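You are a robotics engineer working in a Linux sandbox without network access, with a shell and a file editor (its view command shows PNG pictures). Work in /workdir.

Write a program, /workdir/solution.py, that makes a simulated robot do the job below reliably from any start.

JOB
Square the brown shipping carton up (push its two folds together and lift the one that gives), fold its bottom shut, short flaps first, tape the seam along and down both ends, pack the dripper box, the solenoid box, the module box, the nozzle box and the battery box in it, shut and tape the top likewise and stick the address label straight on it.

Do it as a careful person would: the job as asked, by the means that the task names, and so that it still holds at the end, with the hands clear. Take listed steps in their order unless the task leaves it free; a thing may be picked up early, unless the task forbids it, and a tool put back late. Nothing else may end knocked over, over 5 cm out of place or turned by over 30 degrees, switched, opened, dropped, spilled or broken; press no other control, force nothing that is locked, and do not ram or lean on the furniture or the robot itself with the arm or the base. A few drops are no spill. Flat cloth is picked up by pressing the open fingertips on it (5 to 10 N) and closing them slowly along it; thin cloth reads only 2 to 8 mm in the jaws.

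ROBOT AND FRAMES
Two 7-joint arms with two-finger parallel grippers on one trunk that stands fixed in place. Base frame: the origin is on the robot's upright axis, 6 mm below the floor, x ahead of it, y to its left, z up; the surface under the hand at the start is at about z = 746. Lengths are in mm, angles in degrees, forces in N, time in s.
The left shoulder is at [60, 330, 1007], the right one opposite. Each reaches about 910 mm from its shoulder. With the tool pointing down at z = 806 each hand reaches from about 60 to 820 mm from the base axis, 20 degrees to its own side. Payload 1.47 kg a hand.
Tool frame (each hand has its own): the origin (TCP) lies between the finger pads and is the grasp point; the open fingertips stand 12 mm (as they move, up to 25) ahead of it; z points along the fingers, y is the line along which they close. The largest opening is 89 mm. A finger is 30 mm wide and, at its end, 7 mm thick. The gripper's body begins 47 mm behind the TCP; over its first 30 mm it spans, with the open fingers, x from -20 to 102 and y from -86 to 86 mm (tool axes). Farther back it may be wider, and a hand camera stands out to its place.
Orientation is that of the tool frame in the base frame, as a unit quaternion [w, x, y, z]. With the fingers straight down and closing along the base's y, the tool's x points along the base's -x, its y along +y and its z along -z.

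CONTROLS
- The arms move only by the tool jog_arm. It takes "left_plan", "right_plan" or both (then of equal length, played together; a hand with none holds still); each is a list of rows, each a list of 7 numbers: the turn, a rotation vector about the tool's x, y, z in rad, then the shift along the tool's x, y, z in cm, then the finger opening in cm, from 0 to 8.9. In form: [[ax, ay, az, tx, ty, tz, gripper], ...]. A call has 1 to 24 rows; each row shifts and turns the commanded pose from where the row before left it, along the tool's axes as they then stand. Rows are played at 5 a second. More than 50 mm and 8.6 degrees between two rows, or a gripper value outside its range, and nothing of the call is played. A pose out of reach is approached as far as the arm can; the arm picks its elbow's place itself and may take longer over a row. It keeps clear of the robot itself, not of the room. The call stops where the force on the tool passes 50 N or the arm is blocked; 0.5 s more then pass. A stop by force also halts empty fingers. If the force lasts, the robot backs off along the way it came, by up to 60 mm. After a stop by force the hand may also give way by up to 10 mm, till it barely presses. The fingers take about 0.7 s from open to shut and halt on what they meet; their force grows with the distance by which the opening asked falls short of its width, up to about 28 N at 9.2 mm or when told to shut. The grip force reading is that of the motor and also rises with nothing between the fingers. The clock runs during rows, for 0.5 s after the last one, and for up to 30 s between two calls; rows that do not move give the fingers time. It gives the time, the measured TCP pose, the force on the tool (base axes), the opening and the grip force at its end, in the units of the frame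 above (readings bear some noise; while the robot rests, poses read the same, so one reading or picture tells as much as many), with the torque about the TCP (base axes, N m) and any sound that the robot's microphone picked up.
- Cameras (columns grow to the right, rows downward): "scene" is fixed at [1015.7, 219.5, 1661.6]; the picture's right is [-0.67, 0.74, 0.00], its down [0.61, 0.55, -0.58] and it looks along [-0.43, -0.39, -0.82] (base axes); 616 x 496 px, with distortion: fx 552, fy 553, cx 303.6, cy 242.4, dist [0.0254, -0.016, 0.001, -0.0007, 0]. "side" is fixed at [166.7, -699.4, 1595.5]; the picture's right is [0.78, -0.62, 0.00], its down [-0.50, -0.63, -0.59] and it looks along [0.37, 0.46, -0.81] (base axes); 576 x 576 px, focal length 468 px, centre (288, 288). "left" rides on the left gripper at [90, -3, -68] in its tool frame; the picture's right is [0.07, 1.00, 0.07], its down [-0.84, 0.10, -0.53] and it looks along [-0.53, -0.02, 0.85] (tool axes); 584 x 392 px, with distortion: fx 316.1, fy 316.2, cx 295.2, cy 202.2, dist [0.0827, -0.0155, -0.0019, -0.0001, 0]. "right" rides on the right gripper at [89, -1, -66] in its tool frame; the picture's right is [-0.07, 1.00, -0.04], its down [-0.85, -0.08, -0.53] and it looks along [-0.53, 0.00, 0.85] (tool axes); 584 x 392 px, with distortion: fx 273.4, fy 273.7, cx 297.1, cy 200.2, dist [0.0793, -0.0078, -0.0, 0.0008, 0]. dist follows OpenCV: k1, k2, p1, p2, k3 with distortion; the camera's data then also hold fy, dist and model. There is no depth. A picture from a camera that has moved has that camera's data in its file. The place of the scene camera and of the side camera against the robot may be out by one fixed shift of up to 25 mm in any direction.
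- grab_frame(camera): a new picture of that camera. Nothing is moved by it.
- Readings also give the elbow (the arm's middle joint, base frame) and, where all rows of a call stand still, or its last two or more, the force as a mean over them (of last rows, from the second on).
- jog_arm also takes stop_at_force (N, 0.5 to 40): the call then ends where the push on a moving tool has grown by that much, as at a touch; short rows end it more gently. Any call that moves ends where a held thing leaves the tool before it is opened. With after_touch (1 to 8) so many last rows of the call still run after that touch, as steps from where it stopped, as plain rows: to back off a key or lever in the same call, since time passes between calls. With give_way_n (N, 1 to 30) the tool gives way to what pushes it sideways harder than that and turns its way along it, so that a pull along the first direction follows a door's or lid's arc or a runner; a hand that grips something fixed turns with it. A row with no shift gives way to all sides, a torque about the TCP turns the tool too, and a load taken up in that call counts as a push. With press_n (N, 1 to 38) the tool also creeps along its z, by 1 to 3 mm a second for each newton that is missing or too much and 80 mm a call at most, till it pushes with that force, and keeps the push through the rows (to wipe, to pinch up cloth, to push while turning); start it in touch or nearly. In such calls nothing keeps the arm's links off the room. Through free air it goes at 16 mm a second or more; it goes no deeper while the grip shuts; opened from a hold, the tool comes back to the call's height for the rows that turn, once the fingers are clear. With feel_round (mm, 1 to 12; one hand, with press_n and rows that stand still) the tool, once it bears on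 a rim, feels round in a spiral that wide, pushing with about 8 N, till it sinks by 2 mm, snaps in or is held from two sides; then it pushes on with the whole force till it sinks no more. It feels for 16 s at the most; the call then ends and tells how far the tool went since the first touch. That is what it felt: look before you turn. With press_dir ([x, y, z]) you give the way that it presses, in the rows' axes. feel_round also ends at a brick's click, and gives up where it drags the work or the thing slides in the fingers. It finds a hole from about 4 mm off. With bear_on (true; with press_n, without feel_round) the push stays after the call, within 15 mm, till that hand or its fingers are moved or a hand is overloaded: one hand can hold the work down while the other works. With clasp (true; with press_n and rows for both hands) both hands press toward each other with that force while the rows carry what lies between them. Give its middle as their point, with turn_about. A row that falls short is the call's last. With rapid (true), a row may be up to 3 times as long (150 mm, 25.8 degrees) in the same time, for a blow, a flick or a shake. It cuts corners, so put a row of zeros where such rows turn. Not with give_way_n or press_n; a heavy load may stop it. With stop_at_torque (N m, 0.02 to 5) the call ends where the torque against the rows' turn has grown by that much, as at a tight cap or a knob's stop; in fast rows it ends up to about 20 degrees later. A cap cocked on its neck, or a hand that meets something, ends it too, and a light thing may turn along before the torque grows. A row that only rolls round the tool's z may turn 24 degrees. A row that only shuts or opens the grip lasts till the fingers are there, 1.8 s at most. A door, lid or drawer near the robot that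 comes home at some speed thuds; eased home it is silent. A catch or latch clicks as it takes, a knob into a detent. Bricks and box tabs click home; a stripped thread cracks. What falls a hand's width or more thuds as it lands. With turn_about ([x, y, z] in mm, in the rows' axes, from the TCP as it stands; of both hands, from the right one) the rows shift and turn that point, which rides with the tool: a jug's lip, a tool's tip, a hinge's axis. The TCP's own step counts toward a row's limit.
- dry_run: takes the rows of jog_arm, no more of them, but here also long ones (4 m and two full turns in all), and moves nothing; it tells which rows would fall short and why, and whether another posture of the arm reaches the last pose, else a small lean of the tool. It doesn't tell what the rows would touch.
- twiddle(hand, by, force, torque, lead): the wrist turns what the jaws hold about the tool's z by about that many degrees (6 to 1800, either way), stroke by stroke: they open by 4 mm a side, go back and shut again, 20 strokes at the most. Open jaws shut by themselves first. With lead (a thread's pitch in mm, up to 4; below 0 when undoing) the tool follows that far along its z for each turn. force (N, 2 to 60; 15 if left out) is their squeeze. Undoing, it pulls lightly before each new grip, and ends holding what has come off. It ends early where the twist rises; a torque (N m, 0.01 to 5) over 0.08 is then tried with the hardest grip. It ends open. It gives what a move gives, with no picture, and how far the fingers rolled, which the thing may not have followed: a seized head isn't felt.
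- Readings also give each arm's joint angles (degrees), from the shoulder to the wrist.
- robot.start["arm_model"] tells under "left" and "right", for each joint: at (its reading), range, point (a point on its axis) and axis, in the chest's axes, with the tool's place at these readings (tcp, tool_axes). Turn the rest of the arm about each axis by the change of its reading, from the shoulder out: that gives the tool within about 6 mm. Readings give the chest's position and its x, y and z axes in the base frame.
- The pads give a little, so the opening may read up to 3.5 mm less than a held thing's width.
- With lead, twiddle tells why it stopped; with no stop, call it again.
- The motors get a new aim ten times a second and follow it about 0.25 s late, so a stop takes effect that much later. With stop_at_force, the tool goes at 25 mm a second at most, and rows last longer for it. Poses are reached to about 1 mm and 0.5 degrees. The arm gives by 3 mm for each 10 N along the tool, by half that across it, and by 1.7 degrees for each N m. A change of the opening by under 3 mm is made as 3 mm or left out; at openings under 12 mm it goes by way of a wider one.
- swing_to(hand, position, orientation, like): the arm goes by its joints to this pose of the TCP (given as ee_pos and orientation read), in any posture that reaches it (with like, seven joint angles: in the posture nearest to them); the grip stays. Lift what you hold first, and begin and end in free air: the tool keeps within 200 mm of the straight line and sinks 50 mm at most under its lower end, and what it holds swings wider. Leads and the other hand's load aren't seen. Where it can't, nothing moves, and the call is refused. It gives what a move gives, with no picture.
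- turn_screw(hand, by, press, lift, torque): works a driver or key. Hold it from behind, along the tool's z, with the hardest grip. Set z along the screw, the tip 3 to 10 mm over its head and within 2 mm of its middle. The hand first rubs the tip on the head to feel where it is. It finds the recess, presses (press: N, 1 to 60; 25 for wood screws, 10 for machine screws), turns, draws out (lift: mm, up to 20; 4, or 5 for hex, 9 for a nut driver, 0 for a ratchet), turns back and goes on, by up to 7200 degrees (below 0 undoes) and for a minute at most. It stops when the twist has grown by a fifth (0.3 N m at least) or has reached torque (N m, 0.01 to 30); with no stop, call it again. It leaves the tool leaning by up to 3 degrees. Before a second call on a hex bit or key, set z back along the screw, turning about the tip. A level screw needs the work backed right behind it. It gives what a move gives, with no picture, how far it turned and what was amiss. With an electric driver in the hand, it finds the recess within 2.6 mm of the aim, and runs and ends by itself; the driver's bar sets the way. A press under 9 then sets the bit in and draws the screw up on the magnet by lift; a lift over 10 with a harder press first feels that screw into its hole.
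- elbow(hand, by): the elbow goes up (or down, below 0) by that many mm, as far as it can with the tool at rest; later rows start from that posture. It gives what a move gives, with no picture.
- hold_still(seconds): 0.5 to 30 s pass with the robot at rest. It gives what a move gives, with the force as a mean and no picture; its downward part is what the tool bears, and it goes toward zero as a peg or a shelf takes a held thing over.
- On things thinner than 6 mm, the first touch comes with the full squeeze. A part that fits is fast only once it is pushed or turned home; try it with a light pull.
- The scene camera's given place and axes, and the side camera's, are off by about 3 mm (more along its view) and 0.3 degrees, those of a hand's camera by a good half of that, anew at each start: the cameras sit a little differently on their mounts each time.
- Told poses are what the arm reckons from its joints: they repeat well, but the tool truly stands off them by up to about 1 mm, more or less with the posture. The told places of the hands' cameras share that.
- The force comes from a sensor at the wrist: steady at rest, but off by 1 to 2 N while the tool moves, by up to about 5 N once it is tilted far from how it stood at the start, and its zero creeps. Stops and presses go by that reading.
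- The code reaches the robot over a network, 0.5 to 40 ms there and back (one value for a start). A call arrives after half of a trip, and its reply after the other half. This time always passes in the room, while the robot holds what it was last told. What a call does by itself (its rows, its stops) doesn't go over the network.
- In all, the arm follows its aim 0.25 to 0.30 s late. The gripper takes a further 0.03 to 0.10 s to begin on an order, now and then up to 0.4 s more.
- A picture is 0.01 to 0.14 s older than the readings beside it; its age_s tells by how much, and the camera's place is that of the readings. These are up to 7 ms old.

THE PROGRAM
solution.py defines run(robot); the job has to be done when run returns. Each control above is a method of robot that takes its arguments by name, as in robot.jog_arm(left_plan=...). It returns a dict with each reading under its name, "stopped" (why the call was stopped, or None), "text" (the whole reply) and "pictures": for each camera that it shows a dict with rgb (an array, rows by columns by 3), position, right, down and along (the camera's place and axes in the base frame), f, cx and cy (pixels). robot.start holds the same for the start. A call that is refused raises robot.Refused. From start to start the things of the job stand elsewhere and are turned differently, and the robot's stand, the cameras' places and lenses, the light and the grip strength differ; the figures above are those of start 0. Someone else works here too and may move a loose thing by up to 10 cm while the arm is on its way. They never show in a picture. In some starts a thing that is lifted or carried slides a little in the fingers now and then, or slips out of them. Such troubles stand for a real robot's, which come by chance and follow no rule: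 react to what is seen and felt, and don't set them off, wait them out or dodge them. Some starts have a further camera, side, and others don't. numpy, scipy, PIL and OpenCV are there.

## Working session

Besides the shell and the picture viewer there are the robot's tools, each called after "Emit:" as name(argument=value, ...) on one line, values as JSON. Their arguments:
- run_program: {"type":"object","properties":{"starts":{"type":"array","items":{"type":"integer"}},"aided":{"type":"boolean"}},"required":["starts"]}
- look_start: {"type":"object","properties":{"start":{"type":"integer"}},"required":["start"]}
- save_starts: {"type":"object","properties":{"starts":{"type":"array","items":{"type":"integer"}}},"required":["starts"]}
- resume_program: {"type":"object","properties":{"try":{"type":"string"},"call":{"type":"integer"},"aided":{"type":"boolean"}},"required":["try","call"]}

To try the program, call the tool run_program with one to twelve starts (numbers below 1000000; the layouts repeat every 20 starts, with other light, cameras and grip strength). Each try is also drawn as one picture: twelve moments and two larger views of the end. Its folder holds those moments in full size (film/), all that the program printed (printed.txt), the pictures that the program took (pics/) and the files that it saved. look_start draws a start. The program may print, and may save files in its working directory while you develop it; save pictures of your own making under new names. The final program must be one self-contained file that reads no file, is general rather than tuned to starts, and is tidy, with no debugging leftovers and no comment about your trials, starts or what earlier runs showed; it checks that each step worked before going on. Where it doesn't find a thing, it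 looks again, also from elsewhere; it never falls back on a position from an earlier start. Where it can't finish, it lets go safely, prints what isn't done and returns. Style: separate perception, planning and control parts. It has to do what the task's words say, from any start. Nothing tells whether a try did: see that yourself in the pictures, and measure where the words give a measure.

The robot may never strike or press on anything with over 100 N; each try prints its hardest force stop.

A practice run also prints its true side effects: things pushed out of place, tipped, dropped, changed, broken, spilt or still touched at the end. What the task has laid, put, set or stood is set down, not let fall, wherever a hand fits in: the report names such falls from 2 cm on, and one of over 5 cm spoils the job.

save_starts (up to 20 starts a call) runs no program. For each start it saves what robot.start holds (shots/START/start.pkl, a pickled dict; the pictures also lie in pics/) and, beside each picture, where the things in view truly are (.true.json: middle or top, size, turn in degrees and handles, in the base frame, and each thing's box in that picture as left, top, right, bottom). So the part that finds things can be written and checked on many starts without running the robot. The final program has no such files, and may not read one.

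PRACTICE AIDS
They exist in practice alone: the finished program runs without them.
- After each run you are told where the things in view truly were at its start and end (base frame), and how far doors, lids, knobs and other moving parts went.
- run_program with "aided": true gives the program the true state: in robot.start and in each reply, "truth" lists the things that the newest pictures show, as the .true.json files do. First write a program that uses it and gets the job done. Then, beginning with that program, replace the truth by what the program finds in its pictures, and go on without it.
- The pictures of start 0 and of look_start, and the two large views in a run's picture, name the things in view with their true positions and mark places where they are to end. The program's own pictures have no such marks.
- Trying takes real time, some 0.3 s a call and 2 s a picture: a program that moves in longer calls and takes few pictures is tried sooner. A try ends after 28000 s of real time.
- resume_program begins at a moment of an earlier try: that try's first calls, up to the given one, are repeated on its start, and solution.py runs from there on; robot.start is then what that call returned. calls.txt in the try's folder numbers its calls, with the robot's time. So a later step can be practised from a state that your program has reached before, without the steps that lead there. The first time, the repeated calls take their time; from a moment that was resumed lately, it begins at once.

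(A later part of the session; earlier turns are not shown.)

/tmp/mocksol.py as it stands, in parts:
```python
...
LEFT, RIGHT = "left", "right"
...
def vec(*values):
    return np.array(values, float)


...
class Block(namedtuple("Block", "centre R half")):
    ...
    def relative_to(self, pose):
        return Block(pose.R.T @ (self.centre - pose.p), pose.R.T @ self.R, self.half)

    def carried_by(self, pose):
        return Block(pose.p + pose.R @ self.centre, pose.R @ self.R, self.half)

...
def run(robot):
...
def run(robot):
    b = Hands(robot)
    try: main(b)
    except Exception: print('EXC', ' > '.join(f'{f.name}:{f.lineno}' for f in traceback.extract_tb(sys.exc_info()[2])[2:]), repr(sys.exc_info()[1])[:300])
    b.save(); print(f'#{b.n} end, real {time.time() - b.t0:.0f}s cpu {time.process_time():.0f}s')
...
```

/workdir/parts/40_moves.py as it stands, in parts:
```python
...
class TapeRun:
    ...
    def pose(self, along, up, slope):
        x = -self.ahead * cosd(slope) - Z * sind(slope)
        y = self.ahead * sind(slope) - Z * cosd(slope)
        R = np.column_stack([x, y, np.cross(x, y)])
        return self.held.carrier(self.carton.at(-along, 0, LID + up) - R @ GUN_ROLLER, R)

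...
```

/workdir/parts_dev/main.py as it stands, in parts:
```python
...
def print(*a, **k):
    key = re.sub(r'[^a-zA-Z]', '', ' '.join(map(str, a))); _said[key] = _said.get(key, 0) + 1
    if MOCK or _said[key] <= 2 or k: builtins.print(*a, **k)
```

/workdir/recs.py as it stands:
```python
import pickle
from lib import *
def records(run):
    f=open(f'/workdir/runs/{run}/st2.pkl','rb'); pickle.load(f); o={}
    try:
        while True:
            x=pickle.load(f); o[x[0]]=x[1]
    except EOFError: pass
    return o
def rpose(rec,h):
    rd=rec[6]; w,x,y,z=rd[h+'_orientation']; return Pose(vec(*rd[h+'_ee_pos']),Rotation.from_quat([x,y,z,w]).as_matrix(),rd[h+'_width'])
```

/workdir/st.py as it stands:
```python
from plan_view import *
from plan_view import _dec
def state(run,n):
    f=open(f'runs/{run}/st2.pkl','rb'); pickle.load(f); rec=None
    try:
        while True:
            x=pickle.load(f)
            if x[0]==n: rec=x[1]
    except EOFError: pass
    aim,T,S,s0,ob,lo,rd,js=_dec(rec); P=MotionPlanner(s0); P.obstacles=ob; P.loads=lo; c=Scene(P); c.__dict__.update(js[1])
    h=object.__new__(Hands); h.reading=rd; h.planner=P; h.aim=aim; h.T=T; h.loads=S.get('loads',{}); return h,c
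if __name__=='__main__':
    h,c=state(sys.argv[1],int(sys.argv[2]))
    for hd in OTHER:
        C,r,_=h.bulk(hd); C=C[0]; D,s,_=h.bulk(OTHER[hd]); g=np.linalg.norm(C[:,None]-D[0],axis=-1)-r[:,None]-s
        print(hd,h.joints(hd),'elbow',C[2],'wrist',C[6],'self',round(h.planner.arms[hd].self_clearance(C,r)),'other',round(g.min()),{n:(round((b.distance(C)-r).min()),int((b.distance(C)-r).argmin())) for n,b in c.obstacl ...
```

```bash
cd /workdir && W=150 ./tr 078_62 96 112; echo; W=150 ./tr 078_93 114 126; cat tforce.py | head -40; grep -n "GUN_" parts/22_things.py parts/10_geometry.py | head -20
```

```text
#96 t206 take_gun.shift | r [ 538.7 -593.6 871.2] F[-0.2 1.1 -3.4] w22.1 
#97 t208 swing present_gun._approach | r [ 501.5 -565.5 986.3] F[-0.3 0.5 -4.3] w22.1 
#98 t209 swing present_gun._approach | r [ 500.9 -484.8 1063.3] F[-0.5 0.4 -4. ] w22.1 
#99 t210 swing present_gun._approach | r [ 488.3 -431.8 1126.2] F[-0.2 0.6 -3.9] w22.1 
#100 t212 swing present_gun._approach | r [ 489. -399.8 1160.1] F[-0.7 1.1 -3.6] w22.1 
#101 t213 swing present_gun._approach | r [ 518.6 -361.8 1158.1] F[-0.8 1.6 -3.6] w22.1 
#102 pic right
#103 t214 lay_tape.bear | l [473.6 -78.7 937.8] F[-0.8 2.8 20.2] w57.3 
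#104 t215 lay_tape.move | r [ 510.2 -314. 1078.2] F[-0.1 1.1 -3.3] w22.1 
#105 t216 lay_tape.bear | r [ 510.6 -311.4 1078.5] F[-0.3 1. -3.5] w22.1 
#106 t217 lay_tape.bear | r [ 510. -307.9 1078.5] F[-0.5 1.3 -3.4] w22.1 
#107 t218 lay_tape.bear | r [ 509.5 -304.7 1078.6] F[-0.3 1.2 -3.1] w22.1 
#108 t218 lay_tape.bear | r [ 509.3 -302.3 1078.8] F[-0.1 -0.2 -3.3] w22.1 
#109 t219 lay_tape.bear | r [ 508.9 -300.3 1078.9] F[ 0. -1.5 -3.1] w22.1 
#110 t220 lay_tape.bear | r [ 508.9 -298.2 1079.1] F[ 0.2 -2.9 -2.9] w22.1 
#111 t221 lay_tape.bear | r [ 508. -297.4 1078. ] F[ 0.3 -3.7 -2.8] w22.1 
#112 t222 lay_tape.bear | r [ 508.3 -296.5 1078.2] F[ 0.2 -4. -2.7] w22.1 

#114 t225 lay_tape.bear | r [ 502.8 -297.9 1093.5] F[ 0.5 -3.8 -3.3] w22.0 {'heard': 'rip'}
#115 t226 lay_tape.bear | r [ 502.9 -296.6 1093.5] F[ 0. -4.5 -3.4] w22.0 
#116 t226 lay_tape.bear | r [ 502.6 -295.1 1093.6] F[ 0.3 -5.1 -3.5] w22.4 
#117 t227 lay_tape.bear | r [ 502.4 -294.7 1093.4] F[ 0.5 -5.3 -3.3] w22.4 
#118 t228 lay_tape.bear | r [ 502.4 -293.7 1093.4] F[ 0.5 -5.9 -3.7] w22.4 
#119 t229 roll_along.bear | r [ 502.3 -292.3 1093.4] F[ 0.5 -6.3 -3.4] w22.4 
#120 t230 roll_along.move | r [ 502.4 -292.6 1104.9] F[ 0.2 -5.7 -4.2] w22.4 {'heard': 'rip'}
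#121 t230 roll_along.bear | r [ 502.4 -291.5 1105.2] F[ 0.3 -6.2 -4.2] w22.8 
#122 t231 roll_along.bear | r [ 502.5 -291.4 1105.2] F[ 0.3 -6.2 -4.2] w22.8 
#123 t232 roll_along.bear | r [ 501.8 -289.9 1105.9] F[ 0.7 -6.4 -4.1] w22.8 
#124 t233 roll_along.move | r [ 501.9 -289.3 1116.8] F[ 0. -5.8 -4.5] w23.1 
#125 t234 roll_along.bear | r [ 501.6 -288.8 1117.3] F[ 0.5 -6.2 -4.3] w23.1 
#126 t234 roll_along.bear | r [ 501.9 -287.4 1117.4] F[ 0.5 -6.6 -3.4] w23.7 
from st import *
from st import _dec
from recs import *
import subprocess
for d in sorted(x.split('/')[-1] for g in sys.argv[1:] for x in glob.glob('runs/'+g)):
    R=records(d); L=subprocess.run(['./tr',d.replace('start',''),'0','999'],capture_output=True,text=True).stdout.splitlines(); seq=[]
    for l in L:
        w=l.split(); n=int(w[0][1:])
        if re.search(r'(lay_tape|roll_on|roll_along)\.',l) and '| r' in l: seq.append((n,'bear' in l,l))
        elif seq and 'put_' in l:
            h,c=state(d,seq[0][0]); C=c.carton; f0=h.force(RIGHT); _,gun,grasp=h.loads[RIGHT]; way=TapeRun(C,gun.relative_to(grasp)); o=[]
            for i,(n,b,l) in enumerate(seq[1:-2],1):
                if b and seq[i+1][1]: continue
                rec=R[n]; f=vec(*rec[6]['right_wrist_force'])-f0; a,u=way.place(rpose(rec,RIGHT))
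                o.append(('>' if b else f' {a:.0f},')+f"{u:.0f}:{f[2] if -20<u and abs(a)<118 else abs(f@way.ahead):.1f}")
            print(d[:3],d[9:],seq[0][0],f'lean{math.degrees(math.acos(-grasp.R[2,2])):.0f}',''.join(o)); seq=[]
parts/22_things.py:123:GUN_HUB = "red", GUN_ROLL + circle(38) - 26 * Z
parts/22_things.py:124:GUN_HUB_BACK = "red", GUN_ROLL + circle(38)[14:23] + 24 * Z
parts/22_things.py:125:GUN_TAPE = "orange", np.vstack([GUN_ROLL + circle(55) + side * TAPE * Z for side in (-1, 1)])
parts/22_things.py:126:GUN_PLATE = "grey", np.array([(-41, -21, 28), (64, -21, 28), (143, 52, 28), (-41, 35, 28)])
parts/22_things.py:127:GUN_HANDLE, GUN_NECK, GUN_BUTT = (("red", spanning(x, (6.5, 26.5), (-14, 14)).corners())
parts/22_things.py:129:GUN_RESTS = {"flat": (rot(X, 180), GUN_HALF[2], (GUN_HUB, GUN_HANDLE)),
parts/22_things.py:130:             "upside down": (np.eye(3), GUN_HALF[2], (GUN_BUTT, GUN_PLATE, GUN_HUB_BACK)),
parts/22_things.py:131:             "on edge": (rot(Y, -12) @ rot(X, -90), GUN_AXLE, (GUN_TAPE, GUN_HANDLE))}
parts/22_things.py:142:    score, best = climb(lambda x: sum(red.weight(drooped(gun, *x).outward(part), gun.centre) for _, part in (GUN_HUB, GUN_NECK)),
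parts/22_things.py:149:    attitude, height, parts = GUN_RESTS[rest]
parts/22_things.py:152:    z = level + height + attitude[2] @ (middle - GUN_ROLL)
parts/22_things.py:156:        return Block(at_height(x, z) - R @ middle, R, GUN_HALF)
parts/10_geometry.py:197:# In the fingers it may droop about GUN_PIVOT, till the hand leans by GUN_REST against it.
parts/10_geometry.py:198:GUN_HALF, GUN_GRIP, GUN_ROLL, GUN_ROLLER = vec(154, 63, 29), vec(-58, 16.5, 0), vec(38, -9, 0), vec(143, 52, 0)
parts/10_geometry.py:199:GUN_HOIST, GUN_PIVOT, GUN_REST = vec(-105, 16.5, 0), vec(-40, 16.5, 18), 46.5
parts/10_geometry.py:200:GUN_AXLE = 58       # height of the roll's axle when the gun stands on edge
parts/10_geometry.py:225:    return Block(gun.at(*(GUN_PIVOT + (along, across, 0))) - R @ GUN_PIVOT, R, GUN_HALF)
```

```bash
cd /workdir && sed -n '/^GUN_/,/^def find_label/p' parts/22_things.py | head -150; sed -n 241,292p parts/40_moves.py
```

```text
GUN_HUB = "red", GUN_ROLL + circle(38) - 26 * Z
GUN_HUB_BACK = "red", GUN_ROLL + circle(38)[14:23] + 24 * Z
GUN_TAPE = "orange", np.vstack([GUN_ROLL + circle(55) + side * TAPE * Z for side in (-1, 1)])
GUN_PLATE = "grey", np.array([(-41, -21, 28), (64, -21, 28), (143, 52, 28), (-41, 35, 28)])
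GUN_HANDLE, GUN_NECK, GUN_BUTT = (("red", spanning(x, (6.5, 26.5), (-14, 14)).corners())
                                  for x in ((-150, -24), (-95, -24), (-150, -45)))
GUN_RESTS = {"flat": (rot(X, 180), GUN_HALF[2], (GUN_HUB, GUN_HANDLE)),
             "upside down": (np.eye(3), GUN_HALF[2], (GUN_BUTT, GUN_PLATE, GUN_HUB_BACK)),
             "on edge": (rot(Y, -12) @ rot(X, -90), GUN_AXLE, (GUN_TAPE, GUN_HANDLE))}


def colour_outlines(views, name):
    return Outlines(views, [2.0 * colour_masks(view)[name] - 1 for view in views])


def gun_offset(view, gun):
    """How far the gun between the fingers has shifted along and across its handle, and how much it droops."""
    view.uncover()
    red = colour_outlines([view], "red")
    score, best = climb(lambda x: sum(red.weight(drooped(gun, *x).outward(part), gun.centre) for _, part in (GUN_HUB, GUN_NECK)),
                        [vec(along, 0, droop) for along in range(-30, 31, 10) for droop in range(-8, 45, 4)], vec(3, 1, 2))
    return best if score > 1500 else np.full(3, np.inf)


def find_gun(views, level, rest="flat"):
    """The tape gun as it rests in a given way. For one on edge, which edge is left open."""
    attitude, height, parts = GUN_RESTS[rest]
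    outlines = {colour: colour_outlines(views, colour) for colour, _ in parts}
    main_colour, middle = parts[0][0], parts[0][1].mean(0)
    z = level + height + attitude[2] @ (middle - GUN_ROLL)

    def gun_of(x):
        R = rot(Z, x[2]) @ attitude
        return Block(at_height(x, z) - R @ middle, R, GUN_HALF)

    found = []
    for seed in seeds(views, [colour_masks(view)[main_colour] for view in views], z, 1300, 50, 4):
        score, best = climb(lambda x: sum(outlines[colour].weight(gun_of(x).outward(part), seed) for colour, part in parts),
                            [vec(*seed[:2], yaw) for yaw in range(0, 360, 6)], vec(5, 5, 3))
        gun = gun_of(best)
        if all(share(views, colour, gun.outward(np.linspace(part.mean(0), part, 6)[1:5])) > 0.6 for colour, part in parts):
            found.append((score, gun))
    return max(found, key=score_of, default=(0, None))[1]


def over_bench(view, bench):
    """The pixels that look onto the bench, or onto something that stands on it."""
    mask = np.zeros(view.free.shape, np.uint8)
    points = Block(bench.at(0, 0, bench.half[2]), bench.R, (bench.half - 12) * (1, 1, 0)).points(20)
    cv2.fillConvexPoly(mask, cv2.convexHull(view.project(points[view.depth(points) > 100]).astype(np.int32)), 1)
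    return mask > 0


def white_outlines(views):
    masks = [colour_masks(view)["white"].astype(np.uint8) for view in views]
    return Outlines(views, [2.0 * cv2.morphologyEx(mask, cv2.MORPH_CLOSE, np.ones((5, 5))) - 1 for mask in masks])


def label_lies_at(view, place):
    """Whether the label lies near a place and in line with it."""
    white, start = white_outlines([view]), vec(*place.centre[:2], place.yaw)
    score, best = climb(lambda x: white.weight(placed(x, place.centre[2], x[2], LABEL_HALF).corners(), place.centre),
                        [start], vec(6, 6, 5))
    return score > 2000 and (np.abs(best - start) < (20, 20, 7)).all()


def find_label(views, bench):
def gun_grasps(gun):
    """The hand leans toward the handle's end, so that the handle comes to rest under the gripper."""
    return [Pose(gun.at(*GUN_GRIP), leaning(gun.R[:, 0], lean), 56) for lean in (44, 36, 28)]


def fingertip_paths(spots, away):
    """Paths on which a fingertip comes down on a thing and leads it through spots, each a point with its normal."""
    for slant, yaw in itertools.product((0.4, 0.7, 0), (0, 90, -90)):
        way = [touching(point, normal, frame(away * slant - Z, rot(Z, yaw) @ away)) for point, normal in spots]
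        yield [shifted(way[0], Z * 60), *way, shifted(way[-1], Z * 60)]


def gun_tipping(gun, hub_side):
    """The spots through which the top of the roll goes when a gun that stands on edge is led over."""
    foot, axis = gun.at(*GUN_ROLL) - hub_side * 27 - Z * GUN_AXLE, np.cross(hub_side, Z)
    return [(foot + rot(axis, angle) @ (hub_side * 17 + Z * (GUN_AXLE + 55)), rot(axis, angle) @ Z) for angle in sweep(0, 38)]


def gun_hoists(gun):
    """Paths on which the gun is gripped by its butt and lifted, so that it swivels in the fingers till it hangs.

    Each comes with the side to which the hand has to face when it lays the gun down on its plate.
    """
    butt, ahead = gun.at(*GUN_HOIST) - Z * 10, gun.R[:, 0]
    for side, lean, on in itertools.product((1, -1), (0, 20, 40), (80, 230, -60)):
        facing = -side * np.sign(gun.R[2, 2])
        R = leaning(facing * ahead, lean)
        yield side, [*from_above(opened(tip_pose(butt, R), 50)), tip_pose(butt + ahead * on / 3 + Z * 120, R),
                     tip_pose(butt + ahead * on + Z * 285, leaning(facing * ahead, 0))]


def gun_landings(place, side):
    """Paths on which the hanging gun is laid down, nose first."""
    butt, ahead = place.at(*GUN_HOIST), place.R[:, 0]
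    return [[tip_pose(butt + ahead * on + Z * up, leaning(side * ahead, side * (44 if up > 225 else lean)))
             for on, up in ((140, 262), (130, 232), (70, 218), (20, 190), (0, 150), (0, 40), (0, -12))] for lean in (44, 28, 18)]


def gun_hanging(side):
    R = np.column_stack([Z, side * Y, -side * X])
    return Block(-R @ GUN_HOIST, R, GUN_HALF)


def gun_as_held():
    gun = Block(np.zeros(3), rot(X, 180), GUN_HALF)
    return gun.relative_to(Pose(gun.at(*GUN_GRIP), leaning(X, GUN_REST), 0))


def gun_balls(held):
    spots = ((38, -9, 62), (100, 30, 32), (138, 45, 32), (-100, 15, 22), (-135, 15, 22))
    return np.array([[*held.at(x, y, 0), radius] for x, y, radius in spots])
```

```bash
cd /workdir && ls runs | tail -32 | tr '\n' ' ' && cat > twall.py <<'EOF'
import sys,glob,re,subprocess
for d in sorted(x.split('/')[-1] for g in sys.argv[1:] for x in glob.glob('runs/'+g)):
    L=subprocess.run(['./tr',d.replace('start',''),'0','999'],capture_output=True,text=True,env={'W':'200','PATH':'/usr/bin:/bin:/usr/local/bin'}).stdout.splitlines(); seq=[]
    for l in L:
        if re.search(r'(lay_tape|roll_on|roll_along)\.',l):
            if '| r' in l: seq.append(l)
            elif len(seq)>3:
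                def val(l):
                    p=[float(x) for x in re.search(r'\| r \[(.*?)\]',l)[1].split()]; f=[float(x) for x in re.search(r'F\[(.*?)\]',l)[1].split()]
                    return p,f,float(re.search(r' w([\d.]+)',l)[1]),l.count('rip')
                p0,f0,w0,_=val(seq[0]); o=[]; rips=0
                if abs(val(seq[-1])[0][1]-p0[1])>60 and val(seq[-1])[0][2]>p0[2]:
                  for i,s in enumerate(seq[1:],1):
                    p,f,w,r=val(s); rips+=r
                    if 'bear' in s and i+1<len(seq) and 'bear' in seq[i+1]: continue
                    o.append(('>' if 'bear' in s else ' ')+f"{p[1]-p0[1]:.0f}/{p[2]-p0[2]:.0f}:{f0[1]-f[1]:.1f}"+(f"w{w-w0:.0f}" if w-w0>0.9 else '')+'r'*rips); rips=0
                  print(d[:3],d[9:],seq[0].split()[0],''.join(o[:-2]))
                seq=[]
        elif 'put_' in l: seq=[]
EOF
python3 twall.py '066*' '069*' '076*' '078*'
```

```text
061_start41 061_start58 061_start59 062_start44 062_start47 062_start49 062_start63 063_start63 064_start63 065_start63 066_start69 066_start70 066_start71 066_start73 067_start73 068_start69 069_start75 069_start76 069_start78 069_start91 073_start75 074_start78 075_start75 076_start111 076_start61 076_start65 076_start96 077_start96 078_start62 078_start66 078_start68 078_start93 066 69 #110 >20/1:5.5r 48/55:0.7rrr 72/55:1.0 95/55:0.8r
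066 69 #131  34/-2:0.2r 68/-7:0.7 102/-14:0.8r 134/-24:0.3>134/-24:-0.1 165/-35:0.7r>165/-36:0.6 195/-50:0.7r 232/-74:0.0>218/-72:-5.8r 219/-95:-5.4r
066 69 #394 >22/1:5.9r 47/55:1.5rr 70/54:1.6r 93/54:1.6r 117/54:1.4r
066 69 #417  35/-2:0.1 68/-7:-0.1r 100/-14:0.1r>101/-15:-0.4 133/-26:0.4>133/-26:0.3 164/-37:0.6r 194/-50:0.4r 230/-76:-0.3>219/-73:-6.0r 218/-98:-5.5r
066 70 #129 >24/0:5.8r 49/55:1.0rrr 73/55:0.8r 95/55:0.8r
066 70 #152  34/-2:-0.4 69/-8:-0.6r 101/-15:0.0 135/-25:-0.3r 166/-38:-0.6r 196/-51:-0.6 233/-78:-1.5r>221/-76:-7.3r 221/-99:-6.7r
066 70 #404 >22/1:6.0r 49/54:1.1rrr 72/54:1.3r 95/54:1.1r
066 70 #426 >0/-0:0.1 35/-3:0.2 69/-8:0.7r 102/-16:0.2 134/-25:0.0r 166/-37:0.0r>166/-37:-0.4 196/-51:-0.1 232/-75:-0.4r>222/-73:-6.5r 222/-97:-5.5r
066 71 #154 >24/1:5.4r 43/53:6.3w2rr>43/53:6.5w2 65/53:7.6w7 94/55:1.2r 117/55:0.8r
066 71 #178  35/-3:0.1 68/-8:-0.1r 101/-15:-0.2 133/-25:-0.3r 163/-37:-0.2r 192/-51:-0.3 227/-77:-1.0r>216/-75:-6.7r 216/-99:-6.6r
066 73 #112 >21/1:5.6rr 48/52:1.2rr 71/52:1.1r 95/52:1.2r
066 73 #134  34/-2:-0.1>35/-2:0.0 69/-7:0.5r>69/-7:-0.1 102/-14:0.0r 134/-23:0.3>135/-24:-0.3 167/-36:0.2r 198/-48:-0.2r 234/-71:-0.6>217/-69:-6.2r 217/-94:-6.0r
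066 73 #377 >20/-0:5.6r 47/49:0.2rr>47/49:0.9 71/49:0.6r 95/49:1.0r
066 73 #399 >0/0:0.0 35/-2:0.5 69/-7:0.2r>70/-7:-0.7 103/-14:-0.1 135/-23:0.1r 168/-34:0.0r>169/-34:-0.9 198/-48:0.5r 235/-68:-0.7>219/-65:-6.7r 218/-90:-5.1r
069 75 #137 >23/0:5.8r 44/55:6.1w2rr 71/55:0.8r 95/55:0.3r
069 75 #158  34/-2:0.0 68/-7:0.2r 101/-14:0.5r 134/-24:0.1 165/-36:-0.4r>165/-36:-0.8 195/-50:0.0 231/-76:-1.1r>220/-74:-7.0rr 218/-100:-5.7r
069 76 #114 >21/0:5.6r 47/52:0.7rrr>48/52:0.9 71/52:1.0r 94/52:0.8r
069 76 #137  33/-2:0.0 68/-6:-0.3r 100/-14:-0.4r>101/-14:-0.8 133/-23:-0.5 165/-35:-0.3r>165/-35:-0.5 194/-48:-0.6r 231/-70:-1.1>213/-69:-7.0r 212/-94:-5.3r
069 76 #410 >24/1:5.6r 48/51:0.2rr>48/51:0.5 71/51:0.5r 94/50:0.7r
069 76 #516 >21/0:5.6 47/51:0.9>47/51:1.2 71/51:1.4 94/50:1.1>94/50:1.2
069 76 #613 >24/0:5.6 48/52:0.8>49/52:0.8 72/51:1.0 95/51:1.1
069 78 #129 >20/0:6.0rr 48/52:1.0rrr>48/52:1.0 72/52:0.9r 96/52:1.0r
069 78 #151  35/-2:-0.7 68/-6:0.0r 102/-14:-0.1r 135/-22:0.1>136/-23:-1.0 166/-35:0.1r 197/-48:0.2r 233/-72:-0.7>217/-68:-6.9r 217/-93:-6.2r
076 111 #126 >20/1:5.6r 49/55:0.6rrr 72/54:0.9r 96/54:0.9r
076 111 #148  35/0:0.4r 69/-2:-0.3 103/-7:0.1r 136/-15:0.2r 168/-25:0.0>168/-25:-0.2 200/-38:0.2r 229/-51:0.4r 266/-76:-0.3>252/-73:-5.9r 252/-98:-5.4r
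076 111 #429 >21/-0:5.9r 50/50:0.6rr>50/50:0.8 73/50:1.0r 96/50:1.1r
076 111 #452  34/-2:-0.1 70/-7:-0.1r 104/-14:-0.7r>104/-15:-1.1 136/-25:-0.2 169/-37:-0.5r>169/-38:-0.6 199/-51:-0.3r 237/-72:-0.7>222/-70:-6.6r 222/-95:-5.9
076 61 #151 >22/0:5.6r 48/53:1.2rrr 72/52:0.9r 95/53:1.4r
076 61 #175  35/-2:0.5 69/-7:0.2r>69/-7:0.3 103/-15:0.6r 135/-24:0.8 167/-36:0.2r>167/-36:-0.3 196/-50:-0.3r 234/-75:-0.3>222/-73:-6.0r 221/-97:-5.9r
076 61 #443 >19/1:5.8r 47/53:0.9rrr 71/53:0.8r 93/53:0.8r
076 61 #464  34/-2:-0.2 68/-7:0.2r 102/-14:-0.2r>102/-14:-1.2 135/-24:-0.2 166/-35:-0.2r>166/-35:-1.0 196/-49:-0.3r 232/-72:-0.9>217/-71:-6.5r 217/-94:-6.4r
076 65 #100 >23/0:5.8r 48/52:0.6rrr 71/52:1.0r 95/52:0.8r
076 65 #122  35/-2:-0.3r 68/-8:-0.3r 101/-15:-0.2r>102/-15:-0.8 134/-25:-0.6 166/-36:-0.4r>166/-36:-1.3 195/-50:-0.9 232/-74:-1.2r>217/-72:-7.0r 217/-96:-7.3r
076 65 #400 >21/1:5.7rr 48/52:0.1rr>49/52:0.7 72/53:0.6r 96/52:0.7r
076 65 #425  36/0:-0.4r 70/-2:-0.5 104/-7:0.0r 138/-14:-0.7 172/-23:-0.7r>172/-23:-1.6 203/-36:-0.8r>203/-36:-0.7 234/-50:-0.6r 272/-70:-1.2>258/-67:-7.4r 258/-92:-6.7r
076 96 #116 >20/1:5.9r 47/50:0.3r>47/49:0.4r 69/49:1.3r 92/50:1.3r
076 96 #138  33/-2:-0.3r 66/-7:-0.2r 99/-14:-0.3 130/-23:-0.4r 162/-35:-0.7r>162/-35:-0.6 191/-49:-0.3r 228/-71:-1.2>210/-68:-6.8r 211/-93:-6.5r
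078 62 #104 >21/-0:6.3 21/12:5.9>22/12:6.6 22/23:6.2 22/35:6.2 43/54:8.0w2>44/54:7.9w3 71/57:1.4r>72/57:0.5 95/57:1.2r
078 62 #133  34/-2:-0.4 68/-7:0.0r 101/-14:-0.4r 134/-24:-0.2 165/-36:-0.6r>165/-36:-1.0 195/-50:-0.8r 231/-76:-1.3>219/-74:-7.5rr 218/-86:-6.8>218/-86:-7.2 218/-99:-6.7r
078 62 #216 >24/1:6.0 25/11:6.3 25/23:5.9>25/23:6.4 26/36:6.3 49/56:1.6 73/56:1.3 97/56:1.5
078 62 #244  34/-2:-0.4>34/-2:-0.1 68/-7:-0.1 101/-15:-0.5 133/-25:-0.5 163/-36:-1.2 192/-50:-1.4 228/-78:-1.7>218/-76:-7.8 218/-88:-7.4>217/-88:-8.2 217/-100:-7.7
078 62 #324 >20/0:6.2 20/11:5.8>20/12:6.4 20/24:6.2 21/36:5.7 48/53:0.6 72/53:0.7 95/53:0.6 118/53:0.4
078 62 #351  34/-2:-0.2 67/-6:-0.2 101/-13:-1.0>101/-13:-1.2 133/-23:-0.8 164/-34:-1.3>164/-34:-1.4 194/-47:-1.2 231/-69:-1.7>214/-68:-7.8 213/-81:-6.6>211/-80:-7.8 211/-92:-7.3
078 66 #122 >22/0:6.1r 22/12:6.1 23/23:6.1r 23/35:6.0 48/51:0.2rr>48/51:0.5 71/51:1.0r 95/51:1.3r
078 66 #149  35/-2:0.4 68/-7:0.3r 103/-14:0.0r>103/-14:-0.5 136/-24:0.2>136/-24:-0.5 167/-36:0.2r>168/-36:0.1 198/-50:0.6r 235/-72:-0.9>218/-70:-6.8r 218/-83:-6.6r>217/-82:-6.9 217/-94:-6.6r
078 66 #431 >20/1:6.1rr 20/12:6.0>20/12:6.1 20/25:6.1r 21/36:6.3 49/52:1.1rr 72/52:0.9r>72/52:0.7 95/52:1.1r
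078 66 #458  35/-2:0.2 69/-7:-0.1r>70/-7:-0.2 104/-14:-0.1r 138/-24:-0.6>138/-24:-1.2 169/-36:-0.2r>170/-36:-0.2 199/-50:-0.4r 237/-72:-0.9>220/-70:-7.5r 220/-81:-7.0r 220/-94:-6.8r
078 68 #109 >23/1:6.2r 24/12:6.1r 24/24:6.2r 24/36:5.9 49/55:0.9r 72/54:1.0r 96/55:1.0r
078 68 #135  36/-2:-0.6r 69/-7:-0.2r 103/-14:0.0 135/-25:0.5r 167/-36:0.3r 198/-50:0.0 234/-76:-0.4r>221/-73:-6.9r 221/-86:-6.5 221/-98:-6.4r
078 68 #463 >21/0:6.0rrr 22/12:6.3r 22/24:6.0r 22/36:6.3 48/52:1.2rr 71/52:1.2r 94/52:1.3r
078 68 #488  34/-2:-0.2r 68/-7:0.0r 101/-14:0.7 133/-24:0.2r>133/-24:-0.5 165/-36:0.2r 195/-49:0.1r 231/-74:-0.1>216/-72:-6.1r 216/-83:-6.4r 216/-95:-5.4r
078 93 #107 >24/0:6.0r 24/12:5.4r>27/13:6.1 28/24:5.5w1>29/24:6.3w2 29/36:5.8w2r 45/52:6.5w3r>45/51:6.6w4 68/51:6.9w8 95/56:1.4r>95/55:0.4
078 93 #141  34/-2:-0.3 69/-7:-1.4 102/-14:-0.5 134/-24:-0.7 165/-35:-0.9>166/-36:-1.5 195/-49:-0.8 232/-74:-1.8>220/-71:-8.0 220/-84:-7.8 220/-97:-8.0
078 93 #225 >25/-0:6.0r 25/11:5.6r>27/12:6.1 27/23:5.6w1>28/23:6.0w1 29/35:5.9w1r 48/54:0.6r 72/54:0.4r 95/54:0.7r
078 93 #256  34/-2:-0.7 68/-7:-0.7r 102/-15:-0.7r 134/-24:-1.1>134/-24:-1.4 165/-36:-1.0r>166/-37:-0.8 196/-51:-0.6 233/-74:-1.7r>222/-72:-7.7r 221/-85:-6.9r>220/-85:-7.9 220/-97:-7.2r
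078 93 #531 >26/1:6.0r 26/12:5.8r>27/13:6.3 28/24:6.2r 28/36:6.1w1 48/55:0.7r 72/55:0.8r 95/55:0.9r
078 93 #561  35/-2:0.3 68/-8:-0.2r 101/-15:-0.4r 134/-24:-0.9>134/-24:-1.6 165/-37:-0.3r 196/-50:-1.0r 231/-75:-1.1>218/-72:-7.1rr 217/-85:-7.2 217/-98:-5.3r
```

```bash
cd /workdir && cat hist.py recs.py | head -60; python3 hist.py 078_start62 116 117 carton 'red*' | cut -c1-400; cat t_droop.py | head -30
```

```text
"""hist.py run from to names... : truth history"""
import pickle,sys,glob
f=open(sorted(glob.glob(f'runs/{sys.argv[1]}*'))[-1]+'/st2.pkl','rb'); pickle.load(f); last={}
try:
    while True:
        n,x=pickle.load(f); T=x[1]; o=[]
        for k in T:
            if any(a==k or (a.endswith('*') and a[:-1] in k) for a in sys.argv[4:]):
                t=T[k]; s=f"{t['now']:.0f}" if 'now' in t else f"{[round(c) for c in t['centre']]} y{t.get('yaw')} t{t.get('tilt')}"
                if last.get(k)!=s: o.append(''.join(w[0] for w in k.split())+'='+s)
                last[k]=s
        if o and int(sys.argv[2])<=n<=int(sys.argv[3]): print(n,*o)
except EOFError: pass
import pickle
from lib import *
def records(run):
    f=open(f'/workdir/runs/{run}/st2.pkl','rb'); pickle.load(f); o={}
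    try:
        while True:
            x=pickle.load(f); o[x[0]]=x[1]
    except EOFError: pass
    return o
def rpose(rec,h):
    rd=rec[6]; w,x,y,z=rd[h+'_orientation']; return Pose(vec(*rd[h+'_ee_pos']),Rotation.from_quat([x,y,z,w]).as_matrix(),rd[h+'_width'])
116 rtg=[518, -318, 1016] y-55.0 t94
117 rtg=[518, -318, 1027] y-55.0 t94
from st import *
from recs import *
for d in sorted(x.split('/')[-1] for g in sys.argv[1:] for x in glob.glob('runs/'+g)):
    first=None
    for v in pics(d,'present_gun'):
        n=int(v.file.split('/p')[-1][:4])
        if 'picture' in v.tag: continue
        h,c=state(d,n)
        if 'take_gun' in v.tag: first=gun_offset(v,c.obstacles['gun']); continue
        _,gun,grasp=h.loads[RIGHT]; held=gun.relative_to(grasp); g=held.carried_by(h.pose(RIGHT)); m=gun_offset(v,g); t=h.T['red tape gun']
        tilt=math.degrees(math.acos(-g.R[2,2])); true=(t['tilt']-tilt)/math.sin(math.radians(85))
        try: later=[state(d,n+k)[0].T['red tape gun']['tilt'] for k in (2,12,14)]
        except: later=0
        print(d[:3],d[9:],n,'lean',round(math.degrees(math.acos(-grasp.R[2,2]))),'first',first,'now',m,'true droop',round(true,1),'true shift',(t['centre']-drooped(g,0,0,true).centre)@g.R,later)
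```

```bash
cd /workdir && cat > t_wall.py <<'EOF'
from st import *
from recs import *
import subprocess
L=subprocess.run(['python3','twall.py',*sys.argv[1:]],capture_output=True,text=True).stdout.splitlines()
for l in L:
    w=l.split()
    if not re.match(r'>(19|2\d)/',w[3]): continue
    d=f'{w[0]}_start{w[1]}'; n=int(w[2][1:])+8
    h,c=state(d,n); C=c.carton; t=h.T['red tape gun']; k=h.T['carton']
    _,gun,grasp=h.loads[RIGHT]; g=gun.relative_to(grasp).carried_by(h.pose(RIGHT))
    dc=(C.centre-k['centre'])@C.R; dy=(C.yaw-k['yaw']+45)%90-45
    print(w[0],w[1],n,w[3],'carton err',dc.round(0),round(dy,1),'ktilt',k.get('tilt'),'gun-true carton',((vec(*t['centre'])-k['centre'])@C.R).round(0),'tilt',t['tilt'])
EOF
python3 t_wall.py '066*' '069*' '076*' '078*'
```

```text
066 69 118 >20/1:5.5r carton err [-4. 91.  0.] -0.3 ktilt 90 gun-true carton [153.  90. 151.] tilt 90
066 69 402 >22/1:5.9r carton err [ -4. -93.   1.] 0.0 ktilt 90 gun-true carton [154. -93. 151.] tilt 91
066 70 137 >24/0:5.8r carton err [-0. 89.  1.] -0.4 ktilt 90 gun-true carton [156.  91. 152.] tilt 93
066 70 412 >22/1:6.0r carton err [ -0. -95.   2.] -0.0 ktilt 90 gun-true carton [157. -93. 153.] tilt 92
066 71 162 >24/1:5.4r carton err [ 0. 88.  0.] 0.5 ktilt 90 gun-true carton [156.  90. 150.] tilt 92
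066 73 120 >21/1:5.6rr carton err [ 0. 92.  1.] 0.1 ktilt 90 gun-true carton [157.  92. 155.] tilt 92
066 73 385 >20/-0:5.6r carton err [  0. -92.   2.] 0.3 ktilt 90 gun-true carton [158. -91. 156.] tilt 91
069 75 145 >23/0:5.8r carton err [ 0. 90.  0.] 0.4 ktilt 90 gun-true carton [157.  92. 149.] tilt 91
069 76 122 >21/0:5.6r carton err [ 1. 94.  0.] -0.0 ktilt 90 gun-true carton [158.  94. 154.] tilt 90
069 76 418 >24/1:5.6r carton err [  1. -90.   1.] 0.4 ktilt 90 gun-true carton [157. -88. 155.] tilt 92
069 76 524 >21/0:5.6 carton err [   1. -110.    1.] 0.1 ktilt 90 gun-true carton [ 159. -108.  155.] tilt 91
069 76 621 >24/0:5.6 carton err [   3. -114.    1.] -0.6 ktilt 90 gun-true carton [ 160. -111.  154.] tilt 92
069 78 137 >20/0:6.0rr carton err [-1. 92.  1.] 0.3 ktilt 90 gun-true carton [156.  93. 154.] tilt 91
076 111 134 >20/1:5.6r carton err [-4. 89.  1.] -0.4 ktilt 90 gun-true carton [155.  90. 152.] tilt 91
076 111 437 >21/-0:5.9r carton err [ -2. -94.   2.] 0.2 ktilt 90 gun-true carton [157. -94. 155.] tilt 91
076 61 159 >22/0:5.6r carton err [-4. 89. -0.] -0.9 ktilt 90 gun-true carton [155.  89. 153.] tilt 91
076 61 451 >19/1:5.8r carton err [ -3. -94.   2.] 0.4 ktilt 90 gun-true carton [155. -93. 154.] tilt 90
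076 65 108 >23/0:5.8r carton err [-0. 92.  0.] 0.3 ktilt 90 gun-true carton [157.  89. 154.] tilt 88
076 65 408 >21/1:5.7rr carton err [ -0. -92.   1.] 0.2 ktilt 90 gun-true carton [157. -92. 154.] tilt 89
076 96 124 >20/1:5.9r carton err [ 2. 95. -0.] 0.5 ktilt 90 gun-true carton [159.  95. 156.] tilt 89
078 62 112 >21/-0:6.3 carton err [ 0. 93.  0.] -0.3 ktilt 90 gun-true carton [158. 100. 148.] tilt 94
078 62 224 >24/1:6.0 carton err [  0. 117.   0.] 0.1 ktilt 90 gun-true carton [157. 118. 150.] tilt 91
078 62 332 >20/0:6.2 carton err [  2. 117.   0.] 1.9 ktilt 90 gun-true carton [162. 117. 153.] tilt 91
078 66 130 >22/0:6.1r carton err [-0. 94.  0.] -0.5 ktilt 90 gun-true carton [156.  91. 155.] tilt 88
078 66 439 >20/1:6.1rr carton err [ -1. -90.   1.] -0.2 ktilt 90 gun-true carton [156. -90. 154.] tilt 90
078 68 117 >23/1:6.2r carton err [ 1. 91.  1.] -0.2 ktilt 90 gun-true carton [158.  92. 152.] tilt 91
078 68 471 >21/0:6.0rrr carton err [  1. -93.   2.] 0.3 ktilt 90 gun-true carton [158. -92. 154.] tilt 91
078 93 115 >24/0:6.0r carton err [ 0. 89.  1.] -0.0 ktilt 90 gun-true carton [156.  91. 149.] tilt 92
078 93 233 >25/-0:6.0r carton err [-0. 89.  1.] 0.3 ktilt 90 gun-true carton [156.  88. 151.] tilt 89
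078 93 539 >26/1:6.0r carton err [ -0. -95.   2.] 0.1 ktilt 90 gun-true carton [156. -94. 152.] tilt 92
```

```bash
cd /workdir; python3 t_droop.py '078*' '076*' '066*' '069*' 2>&1 | cut -c1-200; python3 hist.py 078_start62 95 150 'red*' | tr '\n' ';' | cut -c1-1800
```

```text
066 69 108 lean 44 first [-1.6  0.3  0.9] now [-1.6 -0.2  4.3] true droop 3.4 true shift [ 1.3 -1.3 -0.8] [90, 90, 90]
066 69 392 lean 44 first [-0.6  0.   1.1] now [ 0.1 -0.5  4.9] true droop 3.6 true shift [ 3.2 -1.5 -0.1] [91, 91, 91]
066 70 127 lean 28 first [-0.6 -1.2  1.4] now [-0.1  0.4 12.5] true droop 15.4 true shift [ 3.1 -0.3  1.4] [92, 92, 93]
066 70 402 lean 36 first [-1.7 -1.1  2.2] now [0.3 0.2 8.4] true droop 9.8 true shift [ 3.  -1.2  0.6] [91, 92, 92]
066 71 129 lean 44 first [ 1.6 -2.1  2.7] now [-1.1 -1.4  7.9] true droop 4.5 true shift [ 4.1 -0.4  1.9] [48, 0, 0]
066 71 150 lean 44 first [ 0.9 -0.3  2.5] now [-0.2 -1.4  7.1] true droop 3.6 true shift [ 4.2 -1.1  1.4] [91, 92, 92]
066 73 110 lean 44 first [ 2.3 -0.3  0.2] now [1.4 0.6 4.6] true droop 3.6 true shift [ 0.8 -0.5  0.7] [92, 92, 91]
066 73 375 lean 44 first [1.1 0.3 0.3] now [-0.5  0.5  4. ] true droop 3.6 true shift [-0.4 -0.3  0.5] [91, 91, 91]
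069 75 134 lean 44 first [-1.7 -0.5  1.9] now [2.1 0.5 5.9] true droop 4.3 true shift [ 5.8 -1.3  0.9] [92, 92, 91]
069 76 112 lean 44 first [ 1.6 -1.3 -0.1] now [-0.5 -0.3  1.2] true droop 2.7 true shift [-0.4 -1.  -0.4] [90, 90, 90]
069 76 408 lean 44 first [ 1.7 -1.3 -0.3] now [ 1.4 -0.1  2.7] true droop 3.0 true shift [ 1.4 -0.3  0.6] [91, 92, 91]
069 76 514 lean 44 first [ 0.4 -1.4  1.3] now [ 0.2 -0.1  1.6] true droop 2.8 true shift [-0.2 -0.1  0.6] [91, 91, 91]
069 76 611 lean 44 first [ 1.6 -1.3  0.1] now [ 1.  -0.3  4. ] true droop 4.3 true shift [ 0.5 -1.   1.3] [92, 92, 92]
069 78 127 lean 44 first [ 0.8 -0.8  2.1] now [-1.2 -1.2  5.5] true droop 3.7 true shift [-0.2 -1.3  1.3] [91, 91, 91]
069 78 443 lean 44 first [-0.4 -0.4  1. ] now [ 0.7 -1.4  5.7] true droop 3.6 true shift [ 2.4 -0.8  0.8] [4, 0, 3]
069 78 459 lean 44 first [ 0.5 -0.8  1.1] now [-0.2 -1.7  4.5] true droop 3.4 true shift [ 1.4 -0.7 -0.2] [3, 0, 4]
076 111 124 lean 44 first [1.4 1.4 0.9] now [ 0.7 -3.4  4.2] true droop 3.4 true shift [ 3.5 -0.7 -0. ] [91, 91, 91]
076 111 427 lean 44 first [2.1 1.1 1.5] now [ 2.4 -3.2  3.7] true droop 2.7 true shift [ 3.6 -0.8 -0.1] [91, 91, 91]
076 61 147 lean 44 first [ 0.2 -0.   1.1] now [ 1.7 -0.4  1. ] true droop 3.6 true shift [ 1.8 -0.5 -0.5] [91, 91, 91]
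076 61 441 lean 36 first [ 1.4  0.1 -1.3] now [-1.3 -0.4  9.5] true droop 8.6 true shift [ 1.4 -0.8  0.4] [90, 90, 90]
076 65 98 lean 44 first [-0.1  0.2  0. ] now [ 0.2 -0.9 -1.6] true droop 0.4 true shift [ 0.9 -1.7  0.3] [88, 88, 88]
076 65 398 lean 36 first [ 0.1  0.6 -0.5] now [-1.1 -1.   9.5] true droop 9.5 true shift [ 0.4 -0.8 -0.2] [90, 90, 89]
076 96 114 lean 44 first [-1.  -4.2  2. ] now [-0.  -1.4  0.7] true droop 1.7 true shift [-2.9 -1.1 -0.6] [90, 89, 90]
078 62 102 lean 44 first [-1.6  0.2  0.8] now [0.6 0.1 9. ] true droop 6.6 true shift [ 4.7 -0.4  3.8] [94, 94, 94]
078 62 214 lean 44 first [-1.7 -0.   0.8] now [-2.8 -0.   5. ] true droop 3.5 true shift [ 0.1 -0.9  1.3] [91, 91, 91]
078 62 322 lean 44 first [-0.9  0.2  0.7] now [-2.2  0.4  4.1] true droop 3.2 true shift [-0.  -0.3  0.3] [91, 91, 91]
078 66 120 lean 44 first [1.5 0.4 0.3] now [ 3.9 -0.3 -1.5] true droop 0.2 true shift [ 2.8  0.1 -0.3] [88, 88, 88]
078 66 429 lean 44 first [ 2.8  0.7 -0.5] now [ 3.6 -0.1 -2.2] true droop 0.4 true shift [ 2.6 -0.1 -0.1] [90, 90, 90]
078 68 107 lean 44 first [-0.4 -0.1  3.2] now [0.5 0.3 3.9] true droop 3.4 true shift [ 1.8 -0.8  1.2] [91, 91, 91]
078 68 461 lean 44 first [ 0.1 -0.1  2.1] now [0.4 0.3 4. ] true droop 3.7 true shift [ 0.9 -0.7  0.7] [91, 91, 91]
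078 93 105 lean 44 first [-0.3  0.5  2.6] now [-1.7  0.9  6.9] true droop 4.5 true shift [ 2.5 -1.2  1.8] [92, 92, 92]
078 93 223 lean 36 first [-1.8 -0.9  2.5] now [-0.5  0.7 10.1] true droop 9.3 true shift [ 2.  -0.5  1. ] [89, 89, 89]
078 93 529 lean 44 first [-0.5 -0.5  2.9] now [0.5 0.8 6. ] true droop 3.5 true shift [ 3.5 -0.4  1.2] [91, 92, 92]
95 rtg=[585, -555, 769] y23.0 t3;96 rtg=[586, -554, 869] y23.0 t3;97 rtg=[524, -515, 960] y48.0 t28;98 rtg=[497, -444, 1018] y74.0 t51;99 rtg=[477, -415, 1061] y92.0 t72;100 rtg=[483, -406, 1093] y104.0 t86;101 rtg=[528, -383, 1095] y-42.0 t94;104 rtg=[520, -336, 1015] y-42.0 t94;105 rtg=[520, -333, 1015] y-41.0 t94;106 rtg=[519, -330, 1015] y-41.0 t94;107 rtg=[519, -326, 1015] y-41.0 t94;108 rtg=[519, -325, 1015] y-45.0 t94;109 rtg=[519, -323, 1016] y-48.0 t94;110 rtg=[518, -322, 1016] y-50.0 t94;111 rtg=[518, -321, 1015] y-51.0 t94;112 rtg=[518, -320, 1015] y-52.0 t94;113 rtg=[518, -320, 1015] y-53.0 t94;114 rtg=[518, -319, 1016] y-53.0 t94;115 rtg=[518, -319, 1016] y-54.0 t94;116 rtg=[518, -318, 1016] y-55.0 t94;117 rtg=[518, -318, 1027] y-55.0 t94;118 rtg=[517, -318, 1028] y-55.0 t94;119 rtg=[517, -317, 1039] y-56.0 t94;120 rtg=[517, -317, 1051] y-56.0 t94;121 rtg=[516, -299, 1071] y-61.0 t94;123 rtg=[508, -265, 1072] y-54.0 t92;124 rtg=[507, -263, 1071] y-54.0 t92;125 rtg=[504, -240, 1071] y-56.0 t92;126 rtg=[500, -217, 1071] y-56.0 t92;127 rtg=[496, -194, 1071] y-57.0 t92;128 rtg=[496, -193, 1071] y-56.0 t92;131 rtg=[496, -193, 1071] y-54.0 t92;133 rtg=[491, -165, 1075] y-71.0 t92;134 rtg=[486, -137, 1076] y-75.0 t92;135 rtg=[481, -110, 1076] y-77.0 t91;136 rtg=[476, -82, 1074] y-78.0 t91;137 rtg=[471, -55, 1069] y-78.0 t91;138 rtg=[466, -28, 1064] y-79.0 t91;139 rtg=[467, -27, 1063] y-79.0 t91;140 rtg=[462, -1, 1056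] y-79.0 t91;141 rtg=[457, 36, 1029] y-79.0 t91;142 rtg=[457, 32, 1029] y-79.0 t91;143 rtg=[457, 30, 1029] y-79.0 t91;144 rtg=[458, 29, 1029] y-79.0 t91;145 rtg=[457, 28, 1029] y-78.0 t91;146 rtg=[457, 27, 1029] y-78.0 t91;147 rtg=[457, 26, 1029] y-78.0 t91;148 rtg=[457, 25, 1029] y-78.0 t91;150 rtg=[457, 24, 1016] y-79.0 t91;
```

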